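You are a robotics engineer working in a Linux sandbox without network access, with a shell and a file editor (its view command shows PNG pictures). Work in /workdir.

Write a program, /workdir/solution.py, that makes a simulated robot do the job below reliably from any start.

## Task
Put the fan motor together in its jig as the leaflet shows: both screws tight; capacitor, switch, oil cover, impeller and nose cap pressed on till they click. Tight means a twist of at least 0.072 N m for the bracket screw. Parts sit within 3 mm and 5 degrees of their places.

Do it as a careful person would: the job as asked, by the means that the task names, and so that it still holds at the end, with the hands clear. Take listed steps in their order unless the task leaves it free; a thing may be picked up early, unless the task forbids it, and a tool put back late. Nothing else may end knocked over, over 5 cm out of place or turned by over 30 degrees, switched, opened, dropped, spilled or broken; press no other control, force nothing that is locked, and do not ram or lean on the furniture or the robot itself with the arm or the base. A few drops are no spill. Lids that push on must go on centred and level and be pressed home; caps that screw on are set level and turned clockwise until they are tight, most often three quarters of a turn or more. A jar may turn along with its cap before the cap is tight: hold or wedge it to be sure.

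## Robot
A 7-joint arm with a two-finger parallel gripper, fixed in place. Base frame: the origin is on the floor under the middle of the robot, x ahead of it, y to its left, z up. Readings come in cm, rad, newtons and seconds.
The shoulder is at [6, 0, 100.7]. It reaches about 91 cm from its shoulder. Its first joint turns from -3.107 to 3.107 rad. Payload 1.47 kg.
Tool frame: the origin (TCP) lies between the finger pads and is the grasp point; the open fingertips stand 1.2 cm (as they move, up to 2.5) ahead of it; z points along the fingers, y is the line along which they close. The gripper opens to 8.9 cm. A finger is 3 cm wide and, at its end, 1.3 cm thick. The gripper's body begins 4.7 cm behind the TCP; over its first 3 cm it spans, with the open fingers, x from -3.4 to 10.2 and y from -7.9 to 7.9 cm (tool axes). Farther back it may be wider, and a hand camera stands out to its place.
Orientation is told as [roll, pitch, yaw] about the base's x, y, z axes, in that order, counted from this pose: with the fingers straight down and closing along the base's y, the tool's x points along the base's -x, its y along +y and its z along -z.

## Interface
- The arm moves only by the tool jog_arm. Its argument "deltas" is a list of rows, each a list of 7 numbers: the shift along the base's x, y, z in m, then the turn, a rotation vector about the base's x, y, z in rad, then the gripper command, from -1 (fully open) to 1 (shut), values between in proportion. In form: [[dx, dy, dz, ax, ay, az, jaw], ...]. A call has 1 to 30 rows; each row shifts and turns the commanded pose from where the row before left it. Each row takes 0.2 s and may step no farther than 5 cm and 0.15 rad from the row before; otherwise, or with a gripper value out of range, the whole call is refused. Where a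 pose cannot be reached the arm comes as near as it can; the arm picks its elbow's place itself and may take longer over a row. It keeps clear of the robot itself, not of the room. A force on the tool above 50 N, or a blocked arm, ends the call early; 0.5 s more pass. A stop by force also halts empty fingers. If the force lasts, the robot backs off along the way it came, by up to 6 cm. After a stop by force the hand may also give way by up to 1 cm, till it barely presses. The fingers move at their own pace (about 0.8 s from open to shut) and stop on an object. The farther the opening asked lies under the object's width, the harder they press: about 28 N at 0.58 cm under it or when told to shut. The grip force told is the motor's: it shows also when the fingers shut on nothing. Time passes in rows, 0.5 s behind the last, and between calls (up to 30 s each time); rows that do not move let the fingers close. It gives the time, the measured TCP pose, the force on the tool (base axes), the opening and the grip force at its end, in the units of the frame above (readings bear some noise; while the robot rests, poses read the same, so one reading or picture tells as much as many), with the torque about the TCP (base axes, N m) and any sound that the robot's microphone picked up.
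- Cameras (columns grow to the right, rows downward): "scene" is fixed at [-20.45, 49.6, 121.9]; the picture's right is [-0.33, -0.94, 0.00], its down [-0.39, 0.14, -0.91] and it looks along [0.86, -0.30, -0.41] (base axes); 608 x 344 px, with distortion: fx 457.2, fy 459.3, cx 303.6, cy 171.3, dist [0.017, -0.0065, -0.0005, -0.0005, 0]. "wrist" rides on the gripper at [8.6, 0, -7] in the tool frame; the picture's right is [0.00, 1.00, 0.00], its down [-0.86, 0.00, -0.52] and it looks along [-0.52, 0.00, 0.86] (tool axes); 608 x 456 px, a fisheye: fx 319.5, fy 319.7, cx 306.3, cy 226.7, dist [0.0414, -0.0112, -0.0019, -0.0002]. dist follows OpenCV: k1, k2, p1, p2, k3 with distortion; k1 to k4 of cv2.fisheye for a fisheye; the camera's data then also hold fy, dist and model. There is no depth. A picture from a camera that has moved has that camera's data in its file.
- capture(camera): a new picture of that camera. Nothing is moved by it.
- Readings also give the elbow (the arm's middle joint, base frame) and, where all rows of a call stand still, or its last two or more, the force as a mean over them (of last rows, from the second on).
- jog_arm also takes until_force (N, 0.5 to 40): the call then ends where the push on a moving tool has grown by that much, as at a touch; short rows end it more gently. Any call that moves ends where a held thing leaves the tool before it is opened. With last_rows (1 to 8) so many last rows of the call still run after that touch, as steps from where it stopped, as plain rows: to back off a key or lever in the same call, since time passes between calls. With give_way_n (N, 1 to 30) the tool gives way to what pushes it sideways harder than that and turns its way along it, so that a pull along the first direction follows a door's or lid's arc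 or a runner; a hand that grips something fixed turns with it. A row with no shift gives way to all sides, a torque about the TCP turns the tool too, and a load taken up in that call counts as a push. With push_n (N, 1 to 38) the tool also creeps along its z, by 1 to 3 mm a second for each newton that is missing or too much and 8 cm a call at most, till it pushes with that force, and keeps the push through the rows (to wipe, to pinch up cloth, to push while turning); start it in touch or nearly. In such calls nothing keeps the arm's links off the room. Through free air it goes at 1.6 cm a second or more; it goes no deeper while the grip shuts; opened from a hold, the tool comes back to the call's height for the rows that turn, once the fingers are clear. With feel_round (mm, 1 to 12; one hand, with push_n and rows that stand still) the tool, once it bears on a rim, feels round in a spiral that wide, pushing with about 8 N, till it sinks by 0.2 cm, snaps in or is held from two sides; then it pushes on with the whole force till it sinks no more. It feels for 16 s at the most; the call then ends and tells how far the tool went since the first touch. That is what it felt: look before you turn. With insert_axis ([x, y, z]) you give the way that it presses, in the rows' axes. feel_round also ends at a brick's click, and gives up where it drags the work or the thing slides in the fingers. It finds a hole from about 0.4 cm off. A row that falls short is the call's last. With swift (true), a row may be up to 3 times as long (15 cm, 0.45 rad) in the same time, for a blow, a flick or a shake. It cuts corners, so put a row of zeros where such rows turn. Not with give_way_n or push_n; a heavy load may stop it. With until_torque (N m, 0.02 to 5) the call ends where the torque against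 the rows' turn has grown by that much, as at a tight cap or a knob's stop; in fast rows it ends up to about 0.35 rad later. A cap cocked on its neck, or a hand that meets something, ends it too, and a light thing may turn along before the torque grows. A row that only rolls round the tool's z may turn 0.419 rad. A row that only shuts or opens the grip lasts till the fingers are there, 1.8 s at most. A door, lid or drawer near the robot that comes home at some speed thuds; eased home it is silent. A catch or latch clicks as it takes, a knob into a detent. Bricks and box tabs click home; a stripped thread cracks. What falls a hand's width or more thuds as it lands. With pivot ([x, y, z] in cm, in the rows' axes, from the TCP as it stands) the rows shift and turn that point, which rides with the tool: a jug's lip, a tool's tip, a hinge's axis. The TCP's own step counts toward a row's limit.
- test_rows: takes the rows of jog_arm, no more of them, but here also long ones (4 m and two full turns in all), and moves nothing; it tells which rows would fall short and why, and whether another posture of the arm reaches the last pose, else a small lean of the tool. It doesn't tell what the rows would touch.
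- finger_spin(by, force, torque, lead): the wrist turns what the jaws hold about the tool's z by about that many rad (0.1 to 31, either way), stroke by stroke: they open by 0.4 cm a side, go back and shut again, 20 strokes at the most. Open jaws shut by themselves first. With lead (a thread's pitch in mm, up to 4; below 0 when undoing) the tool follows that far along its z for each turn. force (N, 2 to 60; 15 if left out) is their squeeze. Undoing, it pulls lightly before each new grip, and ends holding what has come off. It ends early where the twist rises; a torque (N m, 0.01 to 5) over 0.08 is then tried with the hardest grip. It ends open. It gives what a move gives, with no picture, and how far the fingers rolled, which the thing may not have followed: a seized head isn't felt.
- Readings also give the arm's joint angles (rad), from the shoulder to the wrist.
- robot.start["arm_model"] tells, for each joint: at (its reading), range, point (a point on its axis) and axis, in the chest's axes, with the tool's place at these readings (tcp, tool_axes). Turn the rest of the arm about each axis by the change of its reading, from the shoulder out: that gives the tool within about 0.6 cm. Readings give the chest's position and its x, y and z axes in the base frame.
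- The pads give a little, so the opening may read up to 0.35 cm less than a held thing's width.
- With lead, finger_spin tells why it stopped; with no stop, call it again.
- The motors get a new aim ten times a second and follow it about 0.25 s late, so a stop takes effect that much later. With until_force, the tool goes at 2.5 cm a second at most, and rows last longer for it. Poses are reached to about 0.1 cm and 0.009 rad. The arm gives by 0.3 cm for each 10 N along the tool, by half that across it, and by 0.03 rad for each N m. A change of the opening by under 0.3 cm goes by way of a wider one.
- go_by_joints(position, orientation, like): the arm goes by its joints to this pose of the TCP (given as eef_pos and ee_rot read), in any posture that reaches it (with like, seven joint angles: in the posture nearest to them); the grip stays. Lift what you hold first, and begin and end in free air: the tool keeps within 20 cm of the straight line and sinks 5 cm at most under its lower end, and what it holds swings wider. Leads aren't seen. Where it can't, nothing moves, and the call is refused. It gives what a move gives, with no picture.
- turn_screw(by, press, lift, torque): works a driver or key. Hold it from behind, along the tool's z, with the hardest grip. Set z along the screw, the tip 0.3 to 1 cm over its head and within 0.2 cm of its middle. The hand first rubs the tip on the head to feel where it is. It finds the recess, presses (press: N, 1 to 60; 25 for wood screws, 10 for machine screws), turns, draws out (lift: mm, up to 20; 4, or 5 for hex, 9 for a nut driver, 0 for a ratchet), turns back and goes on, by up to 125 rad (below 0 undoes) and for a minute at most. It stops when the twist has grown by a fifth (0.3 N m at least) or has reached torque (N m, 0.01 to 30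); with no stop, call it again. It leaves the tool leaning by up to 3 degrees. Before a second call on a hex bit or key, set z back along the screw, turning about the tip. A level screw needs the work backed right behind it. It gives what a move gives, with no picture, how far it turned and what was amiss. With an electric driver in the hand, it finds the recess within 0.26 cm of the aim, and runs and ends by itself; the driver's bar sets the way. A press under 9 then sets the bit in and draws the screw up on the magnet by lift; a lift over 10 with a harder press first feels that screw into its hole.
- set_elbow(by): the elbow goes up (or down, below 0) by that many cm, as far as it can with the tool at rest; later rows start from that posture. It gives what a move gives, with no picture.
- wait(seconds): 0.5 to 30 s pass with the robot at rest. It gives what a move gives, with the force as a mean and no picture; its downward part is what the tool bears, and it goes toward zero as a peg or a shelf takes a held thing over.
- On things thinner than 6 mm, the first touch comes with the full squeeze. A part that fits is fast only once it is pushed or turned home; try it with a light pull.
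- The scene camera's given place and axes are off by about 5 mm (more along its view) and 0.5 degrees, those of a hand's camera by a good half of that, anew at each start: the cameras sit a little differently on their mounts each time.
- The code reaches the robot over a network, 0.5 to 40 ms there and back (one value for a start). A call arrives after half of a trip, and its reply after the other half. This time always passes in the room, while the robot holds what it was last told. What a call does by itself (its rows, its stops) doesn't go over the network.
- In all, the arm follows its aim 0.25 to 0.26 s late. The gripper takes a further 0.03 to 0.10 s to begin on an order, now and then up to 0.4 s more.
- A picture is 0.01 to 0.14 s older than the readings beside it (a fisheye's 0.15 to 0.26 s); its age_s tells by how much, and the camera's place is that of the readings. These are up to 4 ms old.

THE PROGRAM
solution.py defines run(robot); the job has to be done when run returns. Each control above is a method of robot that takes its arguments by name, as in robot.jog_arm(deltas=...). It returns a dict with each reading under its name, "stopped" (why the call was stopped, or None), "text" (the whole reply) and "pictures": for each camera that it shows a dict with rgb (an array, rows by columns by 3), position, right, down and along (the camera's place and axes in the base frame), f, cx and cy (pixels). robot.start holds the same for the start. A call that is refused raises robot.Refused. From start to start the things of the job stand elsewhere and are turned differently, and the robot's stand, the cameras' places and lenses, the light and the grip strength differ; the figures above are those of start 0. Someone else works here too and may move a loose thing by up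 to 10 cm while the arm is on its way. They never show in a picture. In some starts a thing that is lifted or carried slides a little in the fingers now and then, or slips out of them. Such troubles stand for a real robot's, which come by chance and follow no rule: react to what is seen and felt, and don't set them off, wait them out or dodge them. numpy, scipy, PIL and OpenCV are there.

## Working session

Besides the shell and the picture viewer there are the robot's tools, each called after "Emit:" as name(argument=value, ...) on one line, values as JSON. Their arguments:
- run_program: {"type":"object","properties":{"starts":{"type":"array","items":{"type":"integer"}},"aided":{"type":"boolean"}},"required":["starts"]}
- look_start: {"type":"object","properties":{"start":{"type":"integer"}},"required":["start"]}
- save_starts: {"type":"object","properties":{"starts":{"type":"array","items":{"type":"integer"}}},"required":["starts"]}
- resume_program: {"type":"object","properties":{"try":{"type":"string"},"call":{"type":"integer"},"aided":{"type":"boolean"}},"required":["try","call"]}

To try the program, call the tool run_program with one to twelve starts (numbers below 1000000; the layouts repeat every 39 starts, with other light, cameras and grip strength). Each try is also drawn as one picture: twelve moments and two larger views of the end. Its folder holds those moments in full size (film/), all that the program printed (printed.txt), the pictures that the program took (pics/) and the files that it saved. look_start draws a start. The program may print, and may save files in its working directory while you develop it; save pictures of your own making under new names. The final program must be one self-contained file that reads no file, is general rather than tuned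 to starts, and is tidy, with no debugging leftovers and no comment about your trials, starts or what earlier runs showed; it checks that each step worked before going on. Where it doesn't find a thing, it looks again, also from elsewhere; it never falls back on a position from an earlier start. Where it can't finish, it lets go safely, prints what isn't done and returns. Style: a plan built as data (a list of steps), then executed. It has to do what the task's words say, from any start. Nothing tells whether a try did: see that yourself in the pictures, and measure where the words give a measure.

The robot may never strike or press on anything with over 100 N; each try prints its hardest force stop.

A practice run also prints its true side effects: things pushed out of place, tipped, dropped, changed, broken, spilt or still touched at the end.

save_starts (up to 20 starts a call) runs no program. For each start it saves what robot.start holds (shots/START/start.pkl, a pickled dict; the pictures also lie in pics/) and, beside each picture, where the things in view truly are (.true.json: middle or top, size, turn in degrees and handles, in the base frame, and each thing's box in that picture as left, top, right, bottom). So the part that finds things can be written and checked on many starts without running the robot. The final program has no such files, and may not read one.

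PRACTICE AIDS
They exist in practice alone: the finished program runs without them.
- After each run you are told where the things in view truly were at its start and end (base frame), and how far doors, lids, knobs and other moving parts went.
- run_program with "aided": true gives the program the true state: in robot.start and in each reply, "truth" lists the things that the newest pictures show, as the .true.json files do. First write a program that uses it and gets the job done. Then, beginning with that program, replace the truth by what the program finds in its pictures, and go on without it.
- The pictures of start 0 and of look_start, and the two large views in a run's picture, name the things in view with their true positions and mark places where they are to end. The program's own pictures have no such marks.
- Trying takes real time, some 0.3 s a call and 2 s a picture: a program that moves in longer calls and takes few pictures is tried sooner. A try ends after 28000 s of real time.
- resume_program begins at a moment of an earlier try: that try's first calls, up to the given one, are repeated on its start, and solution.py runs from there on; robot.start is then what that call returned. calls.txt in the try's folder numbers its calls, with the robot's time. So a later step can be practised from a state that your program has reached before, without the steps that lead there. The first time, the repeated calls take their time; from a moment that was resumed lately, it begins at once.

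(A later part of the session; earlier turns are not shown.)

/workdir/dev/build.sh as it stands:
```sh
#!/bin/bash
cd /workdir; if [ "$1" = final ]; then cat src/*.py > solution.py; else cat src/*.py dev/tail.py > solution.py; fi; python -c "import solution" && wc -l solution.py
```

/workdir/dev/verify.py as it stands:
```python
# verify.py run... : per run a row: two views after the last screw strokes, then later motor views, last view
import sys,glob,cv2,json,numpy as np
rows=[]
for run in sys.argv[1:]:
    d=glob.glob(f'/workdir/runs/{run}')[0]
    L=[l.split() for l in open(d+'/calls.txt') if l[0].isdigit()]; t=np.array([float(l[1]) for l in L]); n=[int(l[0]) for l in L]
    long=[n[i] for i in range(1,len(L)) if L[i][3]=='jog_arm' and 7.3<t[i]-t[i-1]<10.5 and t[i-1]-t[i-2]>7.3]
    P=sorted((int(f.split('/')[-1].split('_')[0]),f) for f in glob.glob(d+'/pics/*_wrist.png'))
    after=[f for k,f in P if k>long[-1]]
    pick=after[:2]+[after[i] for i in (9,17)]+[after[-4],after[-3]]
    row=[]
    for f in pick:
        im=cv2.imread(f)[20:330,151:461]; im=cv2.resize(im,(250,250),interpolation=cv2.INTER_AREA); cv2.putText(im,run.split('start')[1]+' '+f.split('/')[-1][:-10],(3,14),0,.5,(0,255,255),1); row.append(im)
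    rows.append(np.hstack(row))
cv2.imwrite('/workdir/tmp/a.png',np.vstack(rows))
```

Emit:
run_program(starts=[1010,1002], aided=true)

```text
start 1010: the program ran to its end; ended at 440 s after 282 calls; force stops 0; side effects: none; picture: runs/062_start1010/film.png
truly, at the start (base frame, cm): motor foot bracket middle [22.8, 41.3, 76.8], turned -65.0 degrees; plain bush middle [41.6, 38.3, 74.8], turned -159.0 degrees; wound stator middle [33.9, 49.3, 75.8], turned 116.0 degrees; rotor middle [47.4, 15.7, 79.3], turned -27.0 degrees; shaft spacer middle [51.1, 34.5, 74.5], turned 84.0 degrees; motor top bracket middle [41.8, 55.7, 74.6], turned -64.0 degrees; flanged bush middle [45.6, 23.6, 74.8], turned 97.0 degrees; run capacitor middle [52.9, 10.0, 74.7], turned -76.0 degrees; bracket screw middle [39.7, 36.8, 76.2], turned -154.0 degrees; speed switch middle [51.9, 17.1, 74.7], turned -154.0 degrees; oil cover middle [41.5, 18.1, 74.6], turned -121.0 degrees; fan impeller middle [48.7, 44.0, 75.1], turned -45.0 degrees; nose cap middle [28.3, 29.4, 75.0], turned 18.0 degrees; green cross screwdriver middle [62.6, 32.2, 75.5], turned -45.0 degrees
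truly, at the end (base frame, cm): motor foot bracket middle [38.4, 31.2, 78.0], turned -45.0 degrees; plain bush middle [38.3, 31.1, 76.4], turned 133.0 degrees; wound stator middle [33.9, 49.3, 75.8], turned 116.0 degrees; rotor middle [47.4, 15.7, 79.3], turned -27.0 degrees; shaft spacer middle [51.1, 34.5, 74.5], turned 84.0 degrees; motor top bracket middle [41.8, 55.7, 74.6], turned -64.0 degrees; flanged bush middle [45.6, 23.6, 74.8], turned 97.0 degrees; run capacitor middle [52.9, 10.0, 74.7], turned -76.0 degrees; bracket screw middle [39.7, 36.8, 76.2], turned -154.0 degrees; speed switch middle [51.9, 17.1, 74.7], turned -154.0 degrees; oil cover middle [41.5, 18.1, 74.6], turned -121.0 degrees; fan impeller middle [48.7, 44.0, 75.1], turned -45.0 degrees; nose cap middle [28.3, 29.4, 75.0], turned 18.0 degrees; green cross screwdriver middle [62.6, 32.2, 75.5], turned -45.0 degrees; leaflet middle [63.1, 55.5, 87.3], turned -45.0 degrees; protection card middle [22.2, 62.7, 76.3], turned -45.0 degrees
fitted z 76.40 tilt 0
  before press z 76.60 tilt 12
after 14 z 76.40 tilt 0
  before press z 76.60 tilt 15
after -14 z 76.40 tilt 0
  before press z 76.60 tilt 14
after 15 z 76.40 tilt 0

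start 1002: the program ran to its end; ended at 440 s after 285 calls; force stops 0; side effects: none; picture: runs/062_start1002/film.png
truly, at the start (base frame, cm): motor foot bracket middle [41.4, -32.9, 76.8], turned -25.0 degrees; plain bush middle [28.1, -34.6, 74.8], turned -141.0 degrees; wound stator middle [49.0, -42.7, 75.8], turned -129.0 degrees; rotor middle [13.5, -52.3, 79.3], turned -100.0 degrees; shaft spacer middle [10.4, -55.7, 74.5], turned 7.0 degrees; motor top bracket middle [56.7, -46.2, 74.6], turned -124.0 degrees; flanged bush middle [3.1, -61.8, 74.8], turned 74.0 degrees; run capacitor middle [31.8, -64.8, 74.7], turned -145.0 degrees; bracket screw middle [7.8, -59.0, 75.0], turned -16.0 degrees; bracket screw middle [10.3, -64.3, 75.0], turned 17.0 degrees; speed switch middle [16.5, -55.9, 74.7], turned 61.0 degrees; oil cover middle [13.6, -60.2, 74.6], turned -133.0 degrees; fan impeller middle [40.5, -59.2, 75.1], turned -135.0 degrees; nose cap middle [16.4, -74.8, 75.0], turned 93.0 degrees
truly, at the end (base frame, cm): motor foot bracket middle [27.7, -48.9, 78.0], turned -135.0 degrees; plain bush middle [27.6, -48.8, 76.4], turned -172.0 degrees; wound stator middle [49.0, -42.7, 75.8], turned -129.0 degrees; rotor middle [13.5, -52.3, 79.3], turned -100.0 degrees; shaft spacer middle [10.4, -55.7, 74.5], turned 7.0 degrees; motor top bracket middle [56.7, -46.2, 74.6], turned -124.0 degrees; flanged bush middle [3.1, -61.8, 74.8], turned 74.0 degrees; run capacitor middle [31.8, -64.8, 74.7], turned -145.0 degrees; bracket screw middle [7.8, -59.0, 75.0], turned -16.0 degrees; bracket screw middle [10.3, -64.3, 75.0], turned 17.0 degrees; speed switch middle [16.5, -55.9, 74.7], turned 61.0 degrees; oil cover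 middle [13.6, -60.2, 74.6], turned -133.0 degrees; fan impeller middle [40.5, -59.2, 75.1], turned -135.0 degrees; green cross screwdriver middle [28.9, -75.3, 75.5], turned -138.0 degrees; leaflet middle [52.3, -73.4, 87.3], turned -135.0 degrees; protection card middle [59.2, -32.7, 76.3], turned -135.0 degrees
fitted z 76.40 tilt 0
  before press z 76.60 tilt 14
after 14 z 76.40 tilt 0
  before press z 76.60 tilt 14
after -14 z 76.40 tilt 0
  before press z 76.60 tilt 14
after 15 z 76.40 tilt 0
  before press z 76.60 tilt 15
after -15 z 76.40 tilt 0
```

```bash
cd /workdir && cp tmp/final_v3.py solution.py && grep -h "inspect\|push\|STOP\|##" runs/062_start*/log.txt | cut -c1-170
```

```text
  [83] inspect v21 foot bracket True score 0.46 [ 0.09 -0.1   0.  ] tilt 0.0 truth-est [ 0.11 -0.04  0.  ] tilt 0 foot [ 0.09 -0.1 ]
  [119] inspect v29 plain bush True score 0.47 [-0.   -0.05  0.  ] tilt 0.0 truth-est [ 0.01 -0.05  0.  ] tilt 0 foot [ 0.08 -0.05]
  [124] push 22 0.34 -> sank 0.04
  [126] push pressed
  [133] inspect v31 plain bush True score 0.47 [-0.02  0.03  0.  ] tilt 0.0 truth-est [-0.04 -0.08  0.  ] tilt 0 foot [ 0.12 -0.05]
  [150] inspect v33 plain bush True score 0.25 [-0.13 -0.    0.  ] tilt 0.0 truth-est [ 0.03 -0.06  0.2 ] tilt 14 foot [ 0.15 -0.05]
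  [157] push 22 0.33 -> sank 0.02
  [159] push pressed
  [166] inspect v35 plain bush True score 0.54 [0.04 0.   0.  ] tilt 0.0 truth-est [ 0.05 -0.02  0.  ] tilt 0 foot [ 0.16 -0.04]
  [186] inspect v37 plain bush True score 0.23 [ 0.05 -0.03  0.  ] tilt 0.0 truth-est [ 0.18 -0.04  0.2 ] tilt 14 foot [ 0.16 -0.04]
  [194] push 22 0.32 -> sank 0.01
  [196] push pressed
  [203] inspect v39 plain bush True score 0.54 [0.01 0.   0.  ] tilt 0.0 truth-est [ 0.02 -0.05  0.  ] tilt 0 foot [ 0.15 -0.04]
  [230] inspect v43 plain bush True score 0.26 [0.06 0.06 0.  ] tilt 0.0 truth-est [-0.09  0.1   0.2 ] tilt 14 foot [ 0.13 -0.05]
  [239] push 22 0.30 -> sank 0.02
  [241] push pressed
  [248] inspect v45 plain bush True score 0.56 [0.01 0.05 0.  ] tilt 0.0 truth-est [ 0.01 -0.03  0.  ] tilt 0 foot [ 0.16 -0.06]
  [268] inspect v47 plain bush True score 0.24 [-0.03 -0.02  0.  ] tilt 0.0 truth-est [ 0.13 -0.14  0.2 ] tilt 15 foot [ 0.06 -0.01]
  [276] push 22 0.32 -> sank 0.04
  [278] push pressed
  [285] inspect v49 plain bush True score 0.42 [-0.   -0.03  0.  ] tilt 0.0 truth-est [0.05 0.03 0.  ] tilt 0 foot [0.1  0.03]
  [123] inspect v32 foot bracket True score 0.43 [ 0.06 -0.09  0.  ] tilt 0.0 truth-est [0.05 0.1  0.  ] tilt 0 foot [ 0.06 -0.09]
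  [161] inspect v40 plain bush True score 0.53 [0.04 0.03 0.  ] tilt 0.0 truth-est [-0.05  0.03  0.  ] tilt 0 foot [ 0.1  -0.07]
  [169] push 22 0.32 -> sank 0.04
  [171] push pressed
  [178] inspect v42 plain bush True score 0.46 [0.02 0.01 0.  ] tilt 0.0 truth-est [0.06 0.02 0.  ] tilt 0 foot [0.13 0.1 ]
  [201] inspect v45 plain bush True score 0.24 [-0.12  0.01  0.  ] tilt 0.0 truth-est [0.04 0.02 0.2 ] tilt 12 foot [0.13 0.11]
  [206] push 22 0.31 -> sank 0.01
  [208] push pressed
  [215] inspect v47 plain bush True score 0.47 [0.03 0.06 0.  ] tilt 0.0 truth-est [-0.  0.  0.] tilt 0 foot [0.14 0.1 ]
  [235] inspect v49 plain bush True score 0.21 [0.04 0.12 0.  ] tilt 0.0 truth-est [0.02 0.01 0.2 ] tilt 15 foot [0.05 0.1 ]
  [241] push 22 0.33 -> sank 0.00
  [243] push pressed
  [250] inspect v51 plain bush True score 0.55 [0.01 0.05 0.  ] tilt 0.0 truth-est [-0.03  0.05  0.  ] tilt 0 foot [0.07 0.09]
  [267] inspect v53 plain bush True score 0.23 [-0.   -0.03  0.  ] tilt 0.0 truth-est [-0.08 -0.02  0.2 ] tilt 14 foot [0.14 0.06]
  [272] push 22 0.34 -> sank 0.02
  [274] push pressed
  [281] inspect v55 plain bush True score 0.54 [-0.04  0.01  0.  ] tilt 0.0 truth-est [-0.01  0.01  0.  ] tilt 0 foot [0.15 0.08]
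```

```bash
cd /workdir && dev/build.sh final && cmp solution.py tmp/final_v4.py && md5sum solution.py && grep -n "open(\|pickle\|truth\|_G\b" solution.py
```

```text
2443 solution.py
3edd2a6d8698dc0f44e9d00798a4f8ee  solution.py
```

Emit:
run_program(starts=[2000,2003,2007,2012,2022], aided=false)

```text
start 2000: the program ran to its end; ended at 1688 s after 1018 calls; force stops 0; side effects: none; picture: runs/063_start2000/film.png
truly, at the start (base frame, cm): motor foot bracket middle [27.3, 39.5, 76.8], turned 156.0 degrees; plain bush middle [45.3, 12.8, 74.8], turned 129.0 degrees; wound stator middle [37.3, 46.5, 75.8], turned -45.0 degrees; rotor middle [52.5, 19.9, 79.3], turned 8.0 degrees; shaft spacer middle [70.8, 19.4, 74.5], turned 34.0 degrees; motor top bracket middle [42.9, 53.3, 74.6], turned 164.0 degrees; flanged bush middle [32.6, 30.5, 74.8], turned -123.0 degrees; run capacitor middle [52.2, 13.3, 74.7], turned -37.0 degrees; bracket screw middle [45.8, 30.8, 76.2], turned 9.0 degrees; speed switch middle [49.2, 6.1, 74.7], turned 152.0 degrees; oil cover middle [57.3, 8.2, 74.6], turned -16.0 degrees; fan impeller middle [49.9, 40.6, 75.1], turned -40.0 degrees; nose cap middle [63.5, 13.9, 75.0], turned 41.0 degrees; blue link bar middle [8.8, 52.0, 74.8], turned -45.0 degrees; yellow link bar middle [15.2, 55.5, 74.8], turned -45.0 degrees; protection card middle [25.7, 59.2, 76.3], turned -45.0 degrees
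truly, at the end (base frame, cm): motor foot bracket middle [41.8, 27.7, 78.0], turned -45.0 degrees; wound stator middle [41.7, 27.6, 78.3], turned 135.0 degrees; motor top bracket middle [41.8, 27.7, 80.9], turned 135.0 degrees; run capacitor middle [38.5, 24.4, 77.4], turned 135.0 degrees; bracket screw middle [38.9, 30.5, 81.0], turned 28.0 degrees; speed switch middle [45.0, 30.9, 77.3], turned 135.0 degrees; oil cover middle [41.8, 27.7, 82.2], turned -32.0 degrees; fan impeller middle [42.3, 27.2, 84.1], turned -46.0 degrees; nose cap middle [41.7, 27.7, 86.3], turned -19.0 degrees; green cross screwdriver middle [67.5, 30.7, 75.5], turned -50.0 degrees; protection card middle [25.7, 59.2, 76.3], turned -45.0 degrees; yellow link bar middle [15.2, 55.5, 74.8], turned -45.0 degrees; leaflet middle [68.8, 50.6, 87.3], turned -46.0 degrees; blade fuse middle [29.6, 63.1, 76.1], turned -45.0 degrees; blue link bar middle [8.8, 52.0, 74.8], turned -45.0 degrees
Done: finding the parts.
Done: fitting the foot bracket.
Done: fitting the switch.
Done: fitting the capacitor.
Done: fitting the plain bush.
Done: fitting the stator.
Done: fitting the rotor.
Done: fitting the spacer.
Done: fitting the top bracket.
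Done: fitting the first screw.
Done: fitting the second screw.
Done: fitting the flanged bush.
Done: fitting the oil cover.
Done: fitting the impeller.
Done: fitting the nose cap.
Done: aligning the impeller.

start 2003: the program ran to its end; ended at 1626 s after 983 calls; force stops 0; side effects: none; picture: runs/063_start2003/film.png
truly, at the start (base frame, cm): motor foot bracket middle [26.9, 39.2, 76.8], turned -176.0 degrees; plain bush middle [61.6, 29.8, 74.8], turned -112.0 degrees; wound stator middle [35.3, 49.2, 75.8], turned 122.0 degrees; rotor middle [47.5, 16.3, 79.3], turned 67.0 degrees; shaft spacer middle [40.6, 13.6, 74.5], turned -134.0 degrees; motor top bracket middle [36.7, 60.0, 74.6], turned -26.0 degrees; flanged bush middle [49.1, 31.2, 74.8], turned -117.0 degrees; run capacitor middle [35.2, 22.2, 74.7], turned 107.0 degrees; bracket screw middle [40.1, 26.7, 76.2], turned -90.0 degrees; speed switch middle [56.6, 11.2, 74.7], turned 153.0 degrees; oil cover middle [51.1, 11.0, 74.6], turned -47.0 degrees; fan impeller middle [48.7, 44.0, 75.1], turned -45.0 degrees; nose cap middle [44.7, 23.7, 75.0], turned 17.0 degrees; green cross screwdriver middle [64.5, 33.8, 75.5], turned -45.0 degrees
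truly, at the end (base frame, cm): motor foot bracket middle [38.3, 31.3, 78.0], turned -45.0 degrees; wound stator middle [38.2, 31.2, 78.3], turned -45.0 degrees; motor top bracket middle [38.2, 31.2, 80.9], turned -44.0 degrees; run capacitor middle [35.1, 28.0, 77.4], turned 135.0 degrees; bracket screw middle [35.4, 34.0, 81.0], turned -95.0 degrees; speed switch middle [41.5, 34.4, 77.3], turned 135.0 degrees; oil cover middle [38.2, 31.2, 82.2], turned -92.0 degrees; fan impeller middle [38.8, 30.6, 84.1], turned -46.0 degrees; nose cap middle [38.2, 31.2, 86.3], turned 137.0 degrees; green cross screwdriver middle [64.5, 33.8, 75.5], turned -45.0 degrees; protection card middle [22.2, 62.7, 76.3], turned -45.0 degrees; leaflet middle [63.1, 54.6, 87.3], turned -45.0 degrees; yellow link bar middle [11.7, 59.0, 74.8], turned -45.0 degrees; blade fuse middle [26.0, 66.6, 76.1], turned -45.0 degrees; blue link bar middle [5.3, 55.5, 74.8], turned -45.0 degrees
Done: finding the parts.
Done: fitting the foot bracket.
Done: fitting the switch.
Trouble in fitting the capacitor: stopped in row 1: the held thing left the tool; the commanded pose is now the measured one.
Done: fitting the capacitor.
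Done: fitting the plain bush.
Done: fitting the stator.
Done: fitting the rotor.
Done: fitting the spacer.
Done: fitting the top bracket.
Done: fitting the first screw.
Done: fitting the second screw.
Done: fitting the flanged bush.
Done: fitting the oil cover.
Done: fitting the impeller.
Done: fitting the nose cap.
Done: aligning the impeller.

start 2007: the program ran to its end; ended at 2374 s after 2103 calls; force stops 0; side effects: none; picture: runs/063_start2007/film.png
truly, at the start (base frame, cm): motor foot bracket middle [29.8, 40.5, 76.8], turned -119.0 degrees; plain bush middle [52.4, 14.1, 74.8], turned -53.0 degrees; wound stator middle [44.3, 51.0, 75.8], turned 159.0 degrees; rotor middle [62.5, 12.7, 79.3], turned 164.0 degrees; shaft spacer middle [52.7, 23.5, 74.5], turned -167.0 degrees; motor top bracket middle [35.5, 56.5, 74.6], turned -133.0 degrees; flanged bush middle [49.4, 18.5, 74.8], turned 31.0 degrees; run capacitor middle [56.3, 18.2, 74.7], turned -22.0 degrees; bracket screw middle [45.0, 38.2, 76.2], turned 4.0 degrees; speed switch middle [45.2, 20.7, 75.6], turned -58.0 degrees; oil cover middle [69.2, 16.1, 74.6], turned -5.0 degrees; fan impeller middle [55.7, 44.0, 75.1], turned -45.0 degrees; nose cap middle [58.3, 8.8, 75.0], turned -78.0 degrees
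truly, at the end (base frame, cm): motor foot bracket middle [44.6, 29.4, 78.6], turned -45.0 degrees; plain bush middle [44.5, 29.3, 77.0], turned -77.0 degrees; wound stator middle [34.3, 41.4, 75.8], turned -106.0 degrees; rotor middle [62.5, 12.7, 79.3], turned 164.0 degrees; shaft spacer middle [52.7, 23.5, 74.5], turned -167.0 degrees; motor top bracket middle [35.5, 56.5, 74.6], turned -133.0 degrees; flanged bush middle [49.4, 18.5, 74.8], turned 31.0 degrees; run capacitor middle [41.3, 26.2, 78.0], turned 135.0 degrees; bracket screw middle [45.0, 38.2, 76.2], turned 4.0 degrees; bracket screw middle [72.8, 19.1, 75.0], turned -68.0 degrees; speed switch middle [47.8, 32.5, 77.9], turned -45.0 degrees; oil cover middle [69.2, 16.1, 74.6], turned -5.0 degrees; fan impeller middle [55.7, 44.0, 75.1], turned -45.0 degrees; nose cap middle [58.3, 8.8, 75.0], turned -78.0 degrees; green cross screwdriver middle [70.0, 30.9, 75.5], turned -53.0 degrees; protection card middle [29.2, 62.7, 76.3], turned -45.0 degrees
Done: finding the parts.
Done: fitting the foot bracket.
Done: fitting the switch.
Done: fitting the capacitor.
Done: fitting the plain bush.
Trouble in fitting the stator: the stator does not go in.
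Trouble in fitting the stator: the stator does not go in.
Trouble in fitting the stator: the stator does not go in.
Trouble in fitting the stator: the stator does not go in.
Trouble in fitting the stator: the stator does not go in.
Trouble in fitting the stator: the stator does not go in.
Trouble in fitting the stator: the stator does not go in.
Trouble in fitting the stator: the stator does not go in.
Trouble in fitting the stator: the stator does not go in.
Trouble in fitting the stator: the stator does not go in.
Stopped: the stator does not go in. Not done: fitting the stator, fitting the rotor, fitting the spacer, fitting the top bracket, fitting the first screw, fitting the second screw, fitting the flanged bush, fitting the oil cover, fitting the impeller, fitting the nose cap, aligning the impeller.

start 2012: the program ran to its end; ended at 1786 s after 1059 calls; force stops 0; side effects: none; picture: runs/063_start2012/film.png
truly, at the start (base frame, cm): motor foot bracket middle [25.5, 49.6, 76.8], turned -38.0 degrees; wound stator middle [18.8, 59.3, 75.8], turned 29.0 degrees; rotor middle [32.2, 43.0, 79.3], turned 70.0 degrees; shaft spacer middle [67.3, 40.4, 74.5], turned -38.0 degrees; motor top bracket middle [35.4, 62.6, 74.6], turned -37.0 degrees; flanged bush middle [48.2, 26.2, 74.8], turned 137.0 degrees; run capacitor middle [27.0, 37.3, 74.7], turned 117.0 degrees; speed switch middle [50.3, 17.8, 74.7], turned -49.0 degrees; oil cover middle [53.4, 21.5, 74.6], turned 77.0 degrees; fan impeller middle [46.1, 52.7, 75.1], turned -34.0 degrees; nose cap middle [59.0, 19.1, 75.0], turned 22.0 degrees; blue link bar middle [5.3, 62.6, 74.8], turned -45.0 degrees; yellow link bar middle [11.7, 66.1, 74.8], turned -45.0 degrees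; protection card middle [22.1, 69.8, 76.3], turned -45.0 degrees; lithium cell middle [16.4, 75.1, 77.6], turned -45.0 degrees; blade fuse middle [26.0, 73.7, 76.1], turned -45.0 degrees
truly, at the end (base frame, cm): motor foot bracket middle [38.3, 38.3, 78.0], turned -46.0 degrees; wound stator middle [38.3, 38.2, 78.3], turned 135.0 degrees; motor top bracket middle [38.2, 38.2, 80.9], turned 134.0 degrees; run capacitor middle [35.1, 35.0, 77.4], turned 134.0 degrees; bracket screw middle [35.4, 41.1, 81.0], turned 21.0 degrees; speed switch middle [41.5, 41.4, 77.3], turned 134.0 degrees; oil cover middle [38.2, 38.2, 82.2], turned 94.0 degrees; fan impeller middle [38.7, 37.6, 84.1], turned -45.0 degrees; nose cap middle [38.2, 38.2, 86.3], turned -36.0 degrees; green cross screwdriver middle [62.6, 39.2, 75.5], turned -45.0 degrees; protection card middle [22.1, 69.8, 76.3], turned -45.0 degrees; yellow link bar middle [11.7, 66.1, 74.8], turned -45.0 degrees; leaflet middle [62.8, 63.9, 87.3], turned -45.0 degrees; blade fuse middle [26.0, 73.7, 76.1], turned -45.0 degrees; blue link bar middle [5.3, 62.6, 74.8], turned -45.0 degrees
Done: finding the parts.
Done: fitting the foot bracket.
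Done: fitting the switch.
Done: fitting the capacitor.
Done: fitting the plain bush.
Done: fitting the stator.
Done: fitting the rotor.
Done: fitting the spacer.
Done: fitting the top bracket.
Done: fitting the first screw.
Done: fitting the second screw.
Trouble in fitting the flanged bush: the held thing left the tool; the commanded pose is now the measured one.
Trouble in fitting the flanged bush: the flanged bush is not in its place.
Done: fitting the flanged bush.
Done: fitting the oil cover.
Done: fitting the impeller.
Done: fitting the nose cap.
Done: aligning the impeller.

start 2022: the program ran to its end; ended at 1692 s after 1004 calls; force stops 0; side effects: none; picture: runs/063_start2022/film.png
truly, at the start (base frame, cm): motor foot bracket middle [35.5, 35.6, 76.8], turned 99.0 degrees; plain bush middle [52.2, 38.7, 74.8], turned -176.0 degrees; wound stator middle [54.4, 47.1, 75.8], turned -64.0 degrees; rotor middle [51.8, 13.2, 79.3], turned 130.0 degrees; shaft spacer middle [58.0, 12.0, 74.5], turned 53.0 degrees; motor top bracket middle [44.2, 50.7, 74.6], turned 53.0 degrees; flanged bush middle [73.3, 7.8, 74.8], turned 74.0 degrees; run capacitor middle [63.7, -0.9, 74.7], turned -52.0 degrees; bracket screw middle [67.0, 10.8, 75.0], turned 12.0 degrees; bracket screw middle [60.7, 1.5, 75.0], turned 135.0 degrees; speed switch middle [74.1, 35.3, 74.7], turned -44.0 degrees; oil cover middle [62.0, 8.7, 74.6], turned -91.0 degrees; fan impeller middle [62.8, 36.9, 75.1], turned -45.0 degrees; nose cap middle [67.3, 5.0, 75.0], turned -130.0 degrees; blue link bar middle [19.5, 48.4, 74.8], turned -45.0 degrees; yellow link bar middle [25.8, 52.0, 74.8], turned -45.0 degrees
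truly, at the end (base frame, cm): motor foot bracket middle [58.3, 29.8, 77.7], turned -50.0 degrees; plain bush middle [52.2, 38.7, 74.8], turned -176.0 degrees; wound stator middle [54.4, 47.1, 75.8], turned -64.0 degrees; rotor middle [51.8, 13.2, 79.3], turned 130.0 degrees; shaft spacer middle [58.0, 12.0, 74.5], turned 53.0 degrees; motor top bracket middle [44.2, 50.7, 74.6], turned 53.0 degrees; flanged bush middle [73.3, 7.8, 74.8], turned 74.0 degrees; run capacitor middle [42.6, 32.9, 74.7], turned 105.0 degrees; bracket screw middle [67.0, 10.8, 75.0], turned 12.0 degrees; bracket screw middle [60.7, 1.5, 75.0], turned 135.0 degrees; speed switch middle [61.7, 32.6, 76.4], turned 130.0 degrees; oil cover middle [62.0, 8.7, 74.6], turned -91.0 degrees; fan impeller middle [62.8, 36.9, 75.1], turned -45.0 degrees; nose cap middle [67.3, 5.0, 75.0], turned -130.0 degrees; green cross screwdriver middle [77.7, 23.6, 75.5], turned -45.0 degrees; protection card middle [36.3, 55.7, 76.3], turned -45.0 degrees
Done: finding the parts.
Done: fitting the foot bracket.
Trouble in fitting the switch: the hand met something on its way down.
Done: fitting the switch.
Trouble in fitting the capacitor: the capacitor does not go in.
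Trouble in fitting the capacitor: the capacitor does not go in.
Trouble in fitting the capacitor: the capacitor does not go in.
Trouble in fitting the capacitor: the capacitor does not go in.
Trouble in fitting the capacitor: the capacitor does not go in.
Trouble in fitting the capacitor: the capacitor does not go in.
Trouble in fitting the capacitor: the capacitor does not go in.
Trouble in fitting the capacitor: the capacitor does not go in.
Stopped: fitting the capacitor comes to no end. Not done: fitting the capacitor, fitting the plain bush, fitting the stator, fitting the rotor, fitting the spacer, fitting the top bracket, fitting the first screw, fitting the second screw, fitting the flanged bush, fitting the oil cover, fitting the impeller, fitting the nose cap, aligning the impeller.
```

```bash
cd /workdir && python - <<'E'
import cv2,numpy as np,glob
rows=[]
for run,lo,hi in (('063_start2007',90,480),('063_start2022',90,420)):
    P=sorted((int(f.split('/')[-1].split('_')[0]),f) for f in glob.glob(f'runs/{run}/pics/*_wrist.png'))
    P=[p for p in P if lo<=p[0]<=hi]
    P=[P[int(i)] for i in np.linspace(0,len(P)-1,24)]
    out=[]
    for k,f in P:
        im=cv2.resize(cv2.imread(f)[0:340,110:500],(240,210),interpolation=cv2.INTER_AREA); cv2.putText(im,run[-4:]+' %d'%k,(3,14),0,.5,(0,255,255),1); out.append(im)
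    rows+=[np.hstack(out[i:i+8]) for i in range(0,24,8)]
cv2.imwrite('tmp/b.png',np.vstack(rows))
E
timeout 20 python dev/verify.py 063_start2000 063_start2003 063_start2012
```

```text
(no output)
```

View /workdir/tmp/b.png

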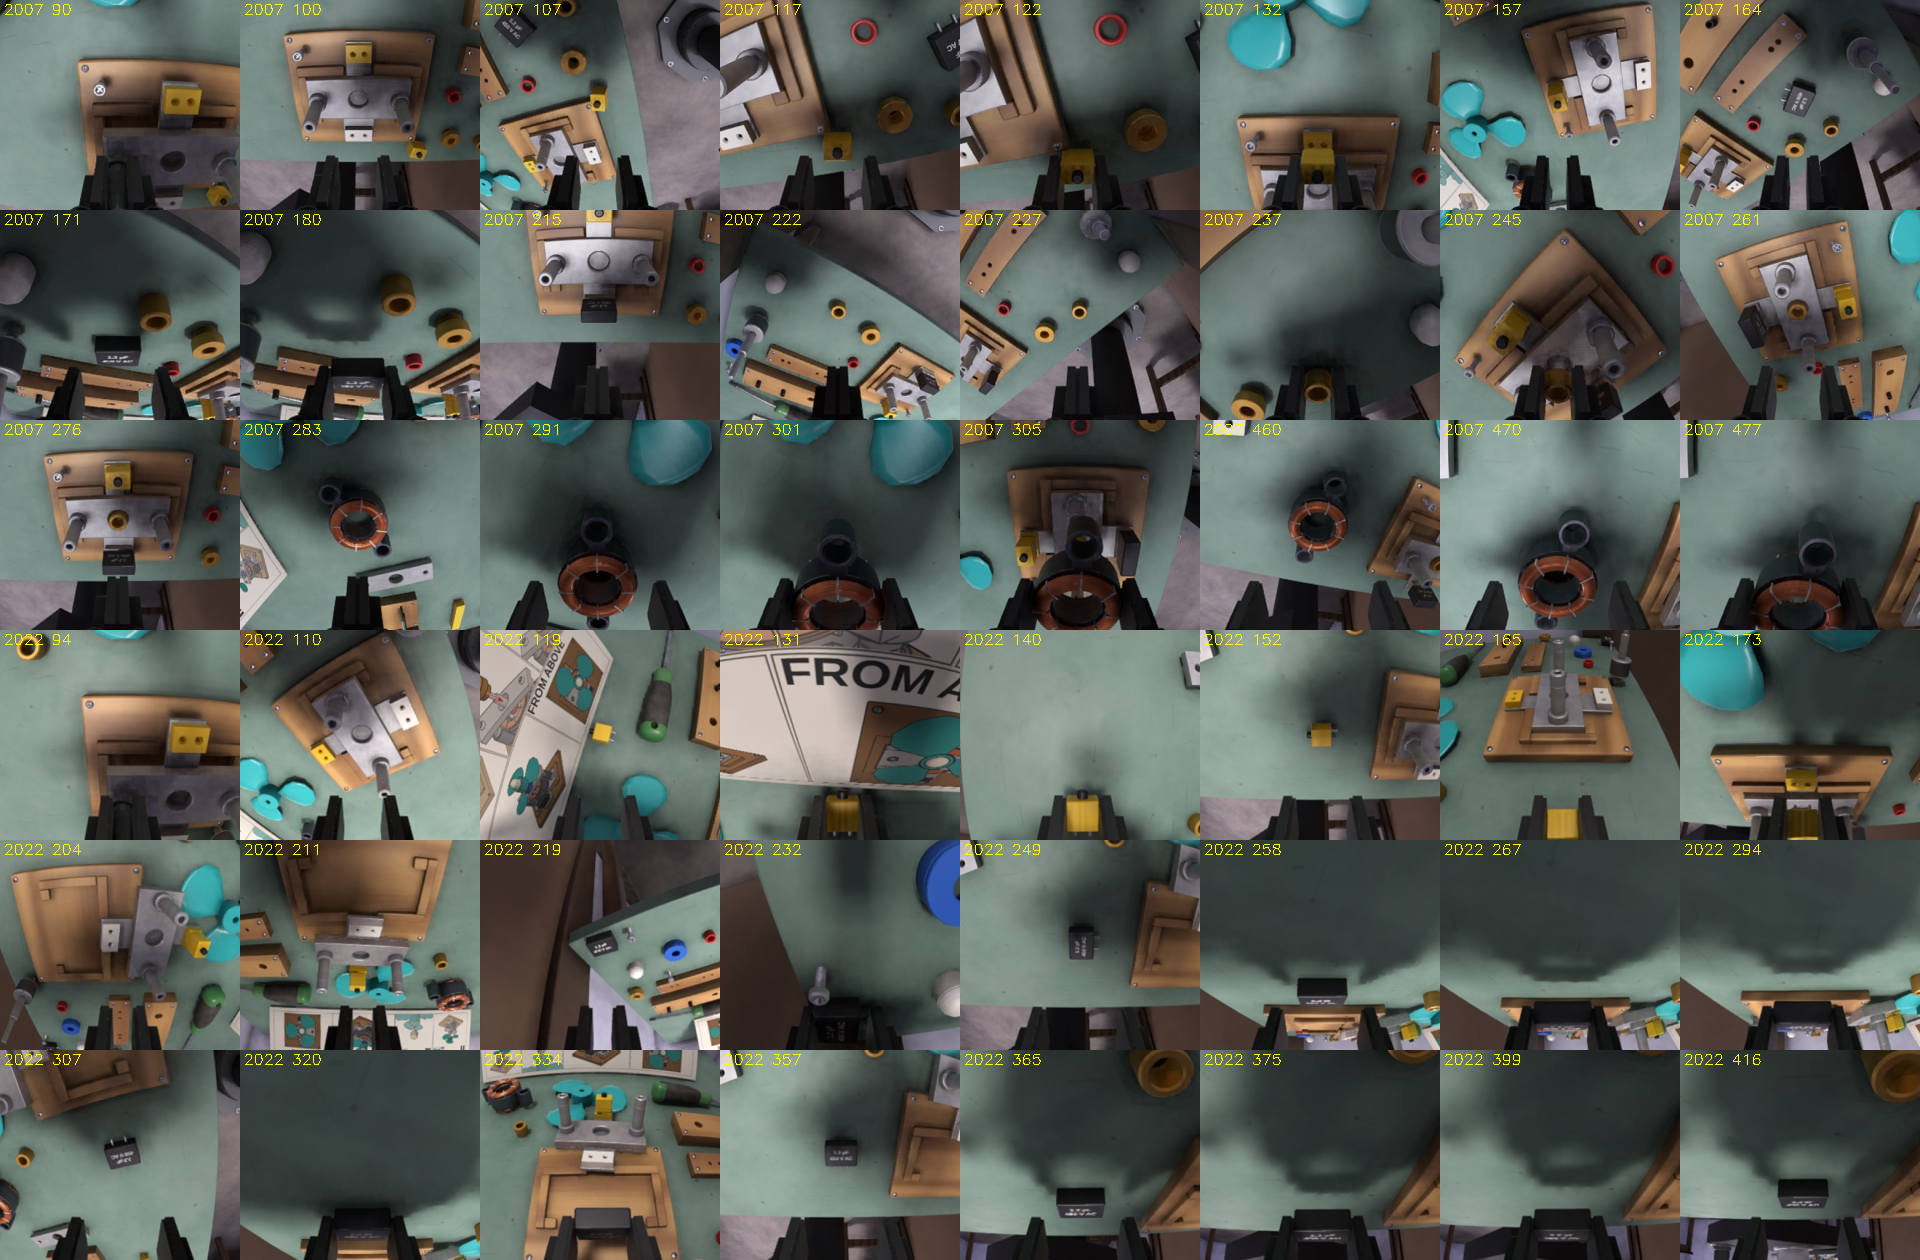

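View /workdir/tmp/a.png

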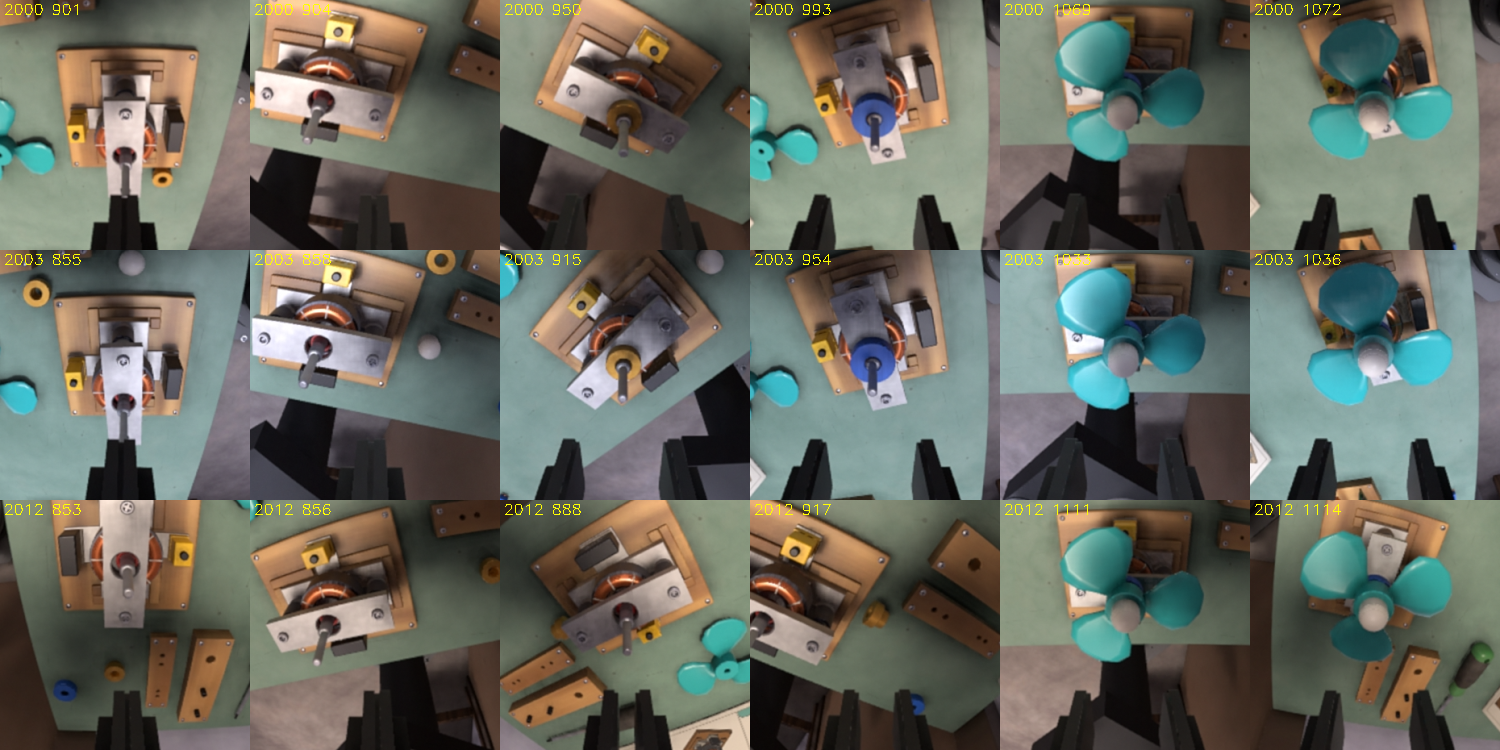

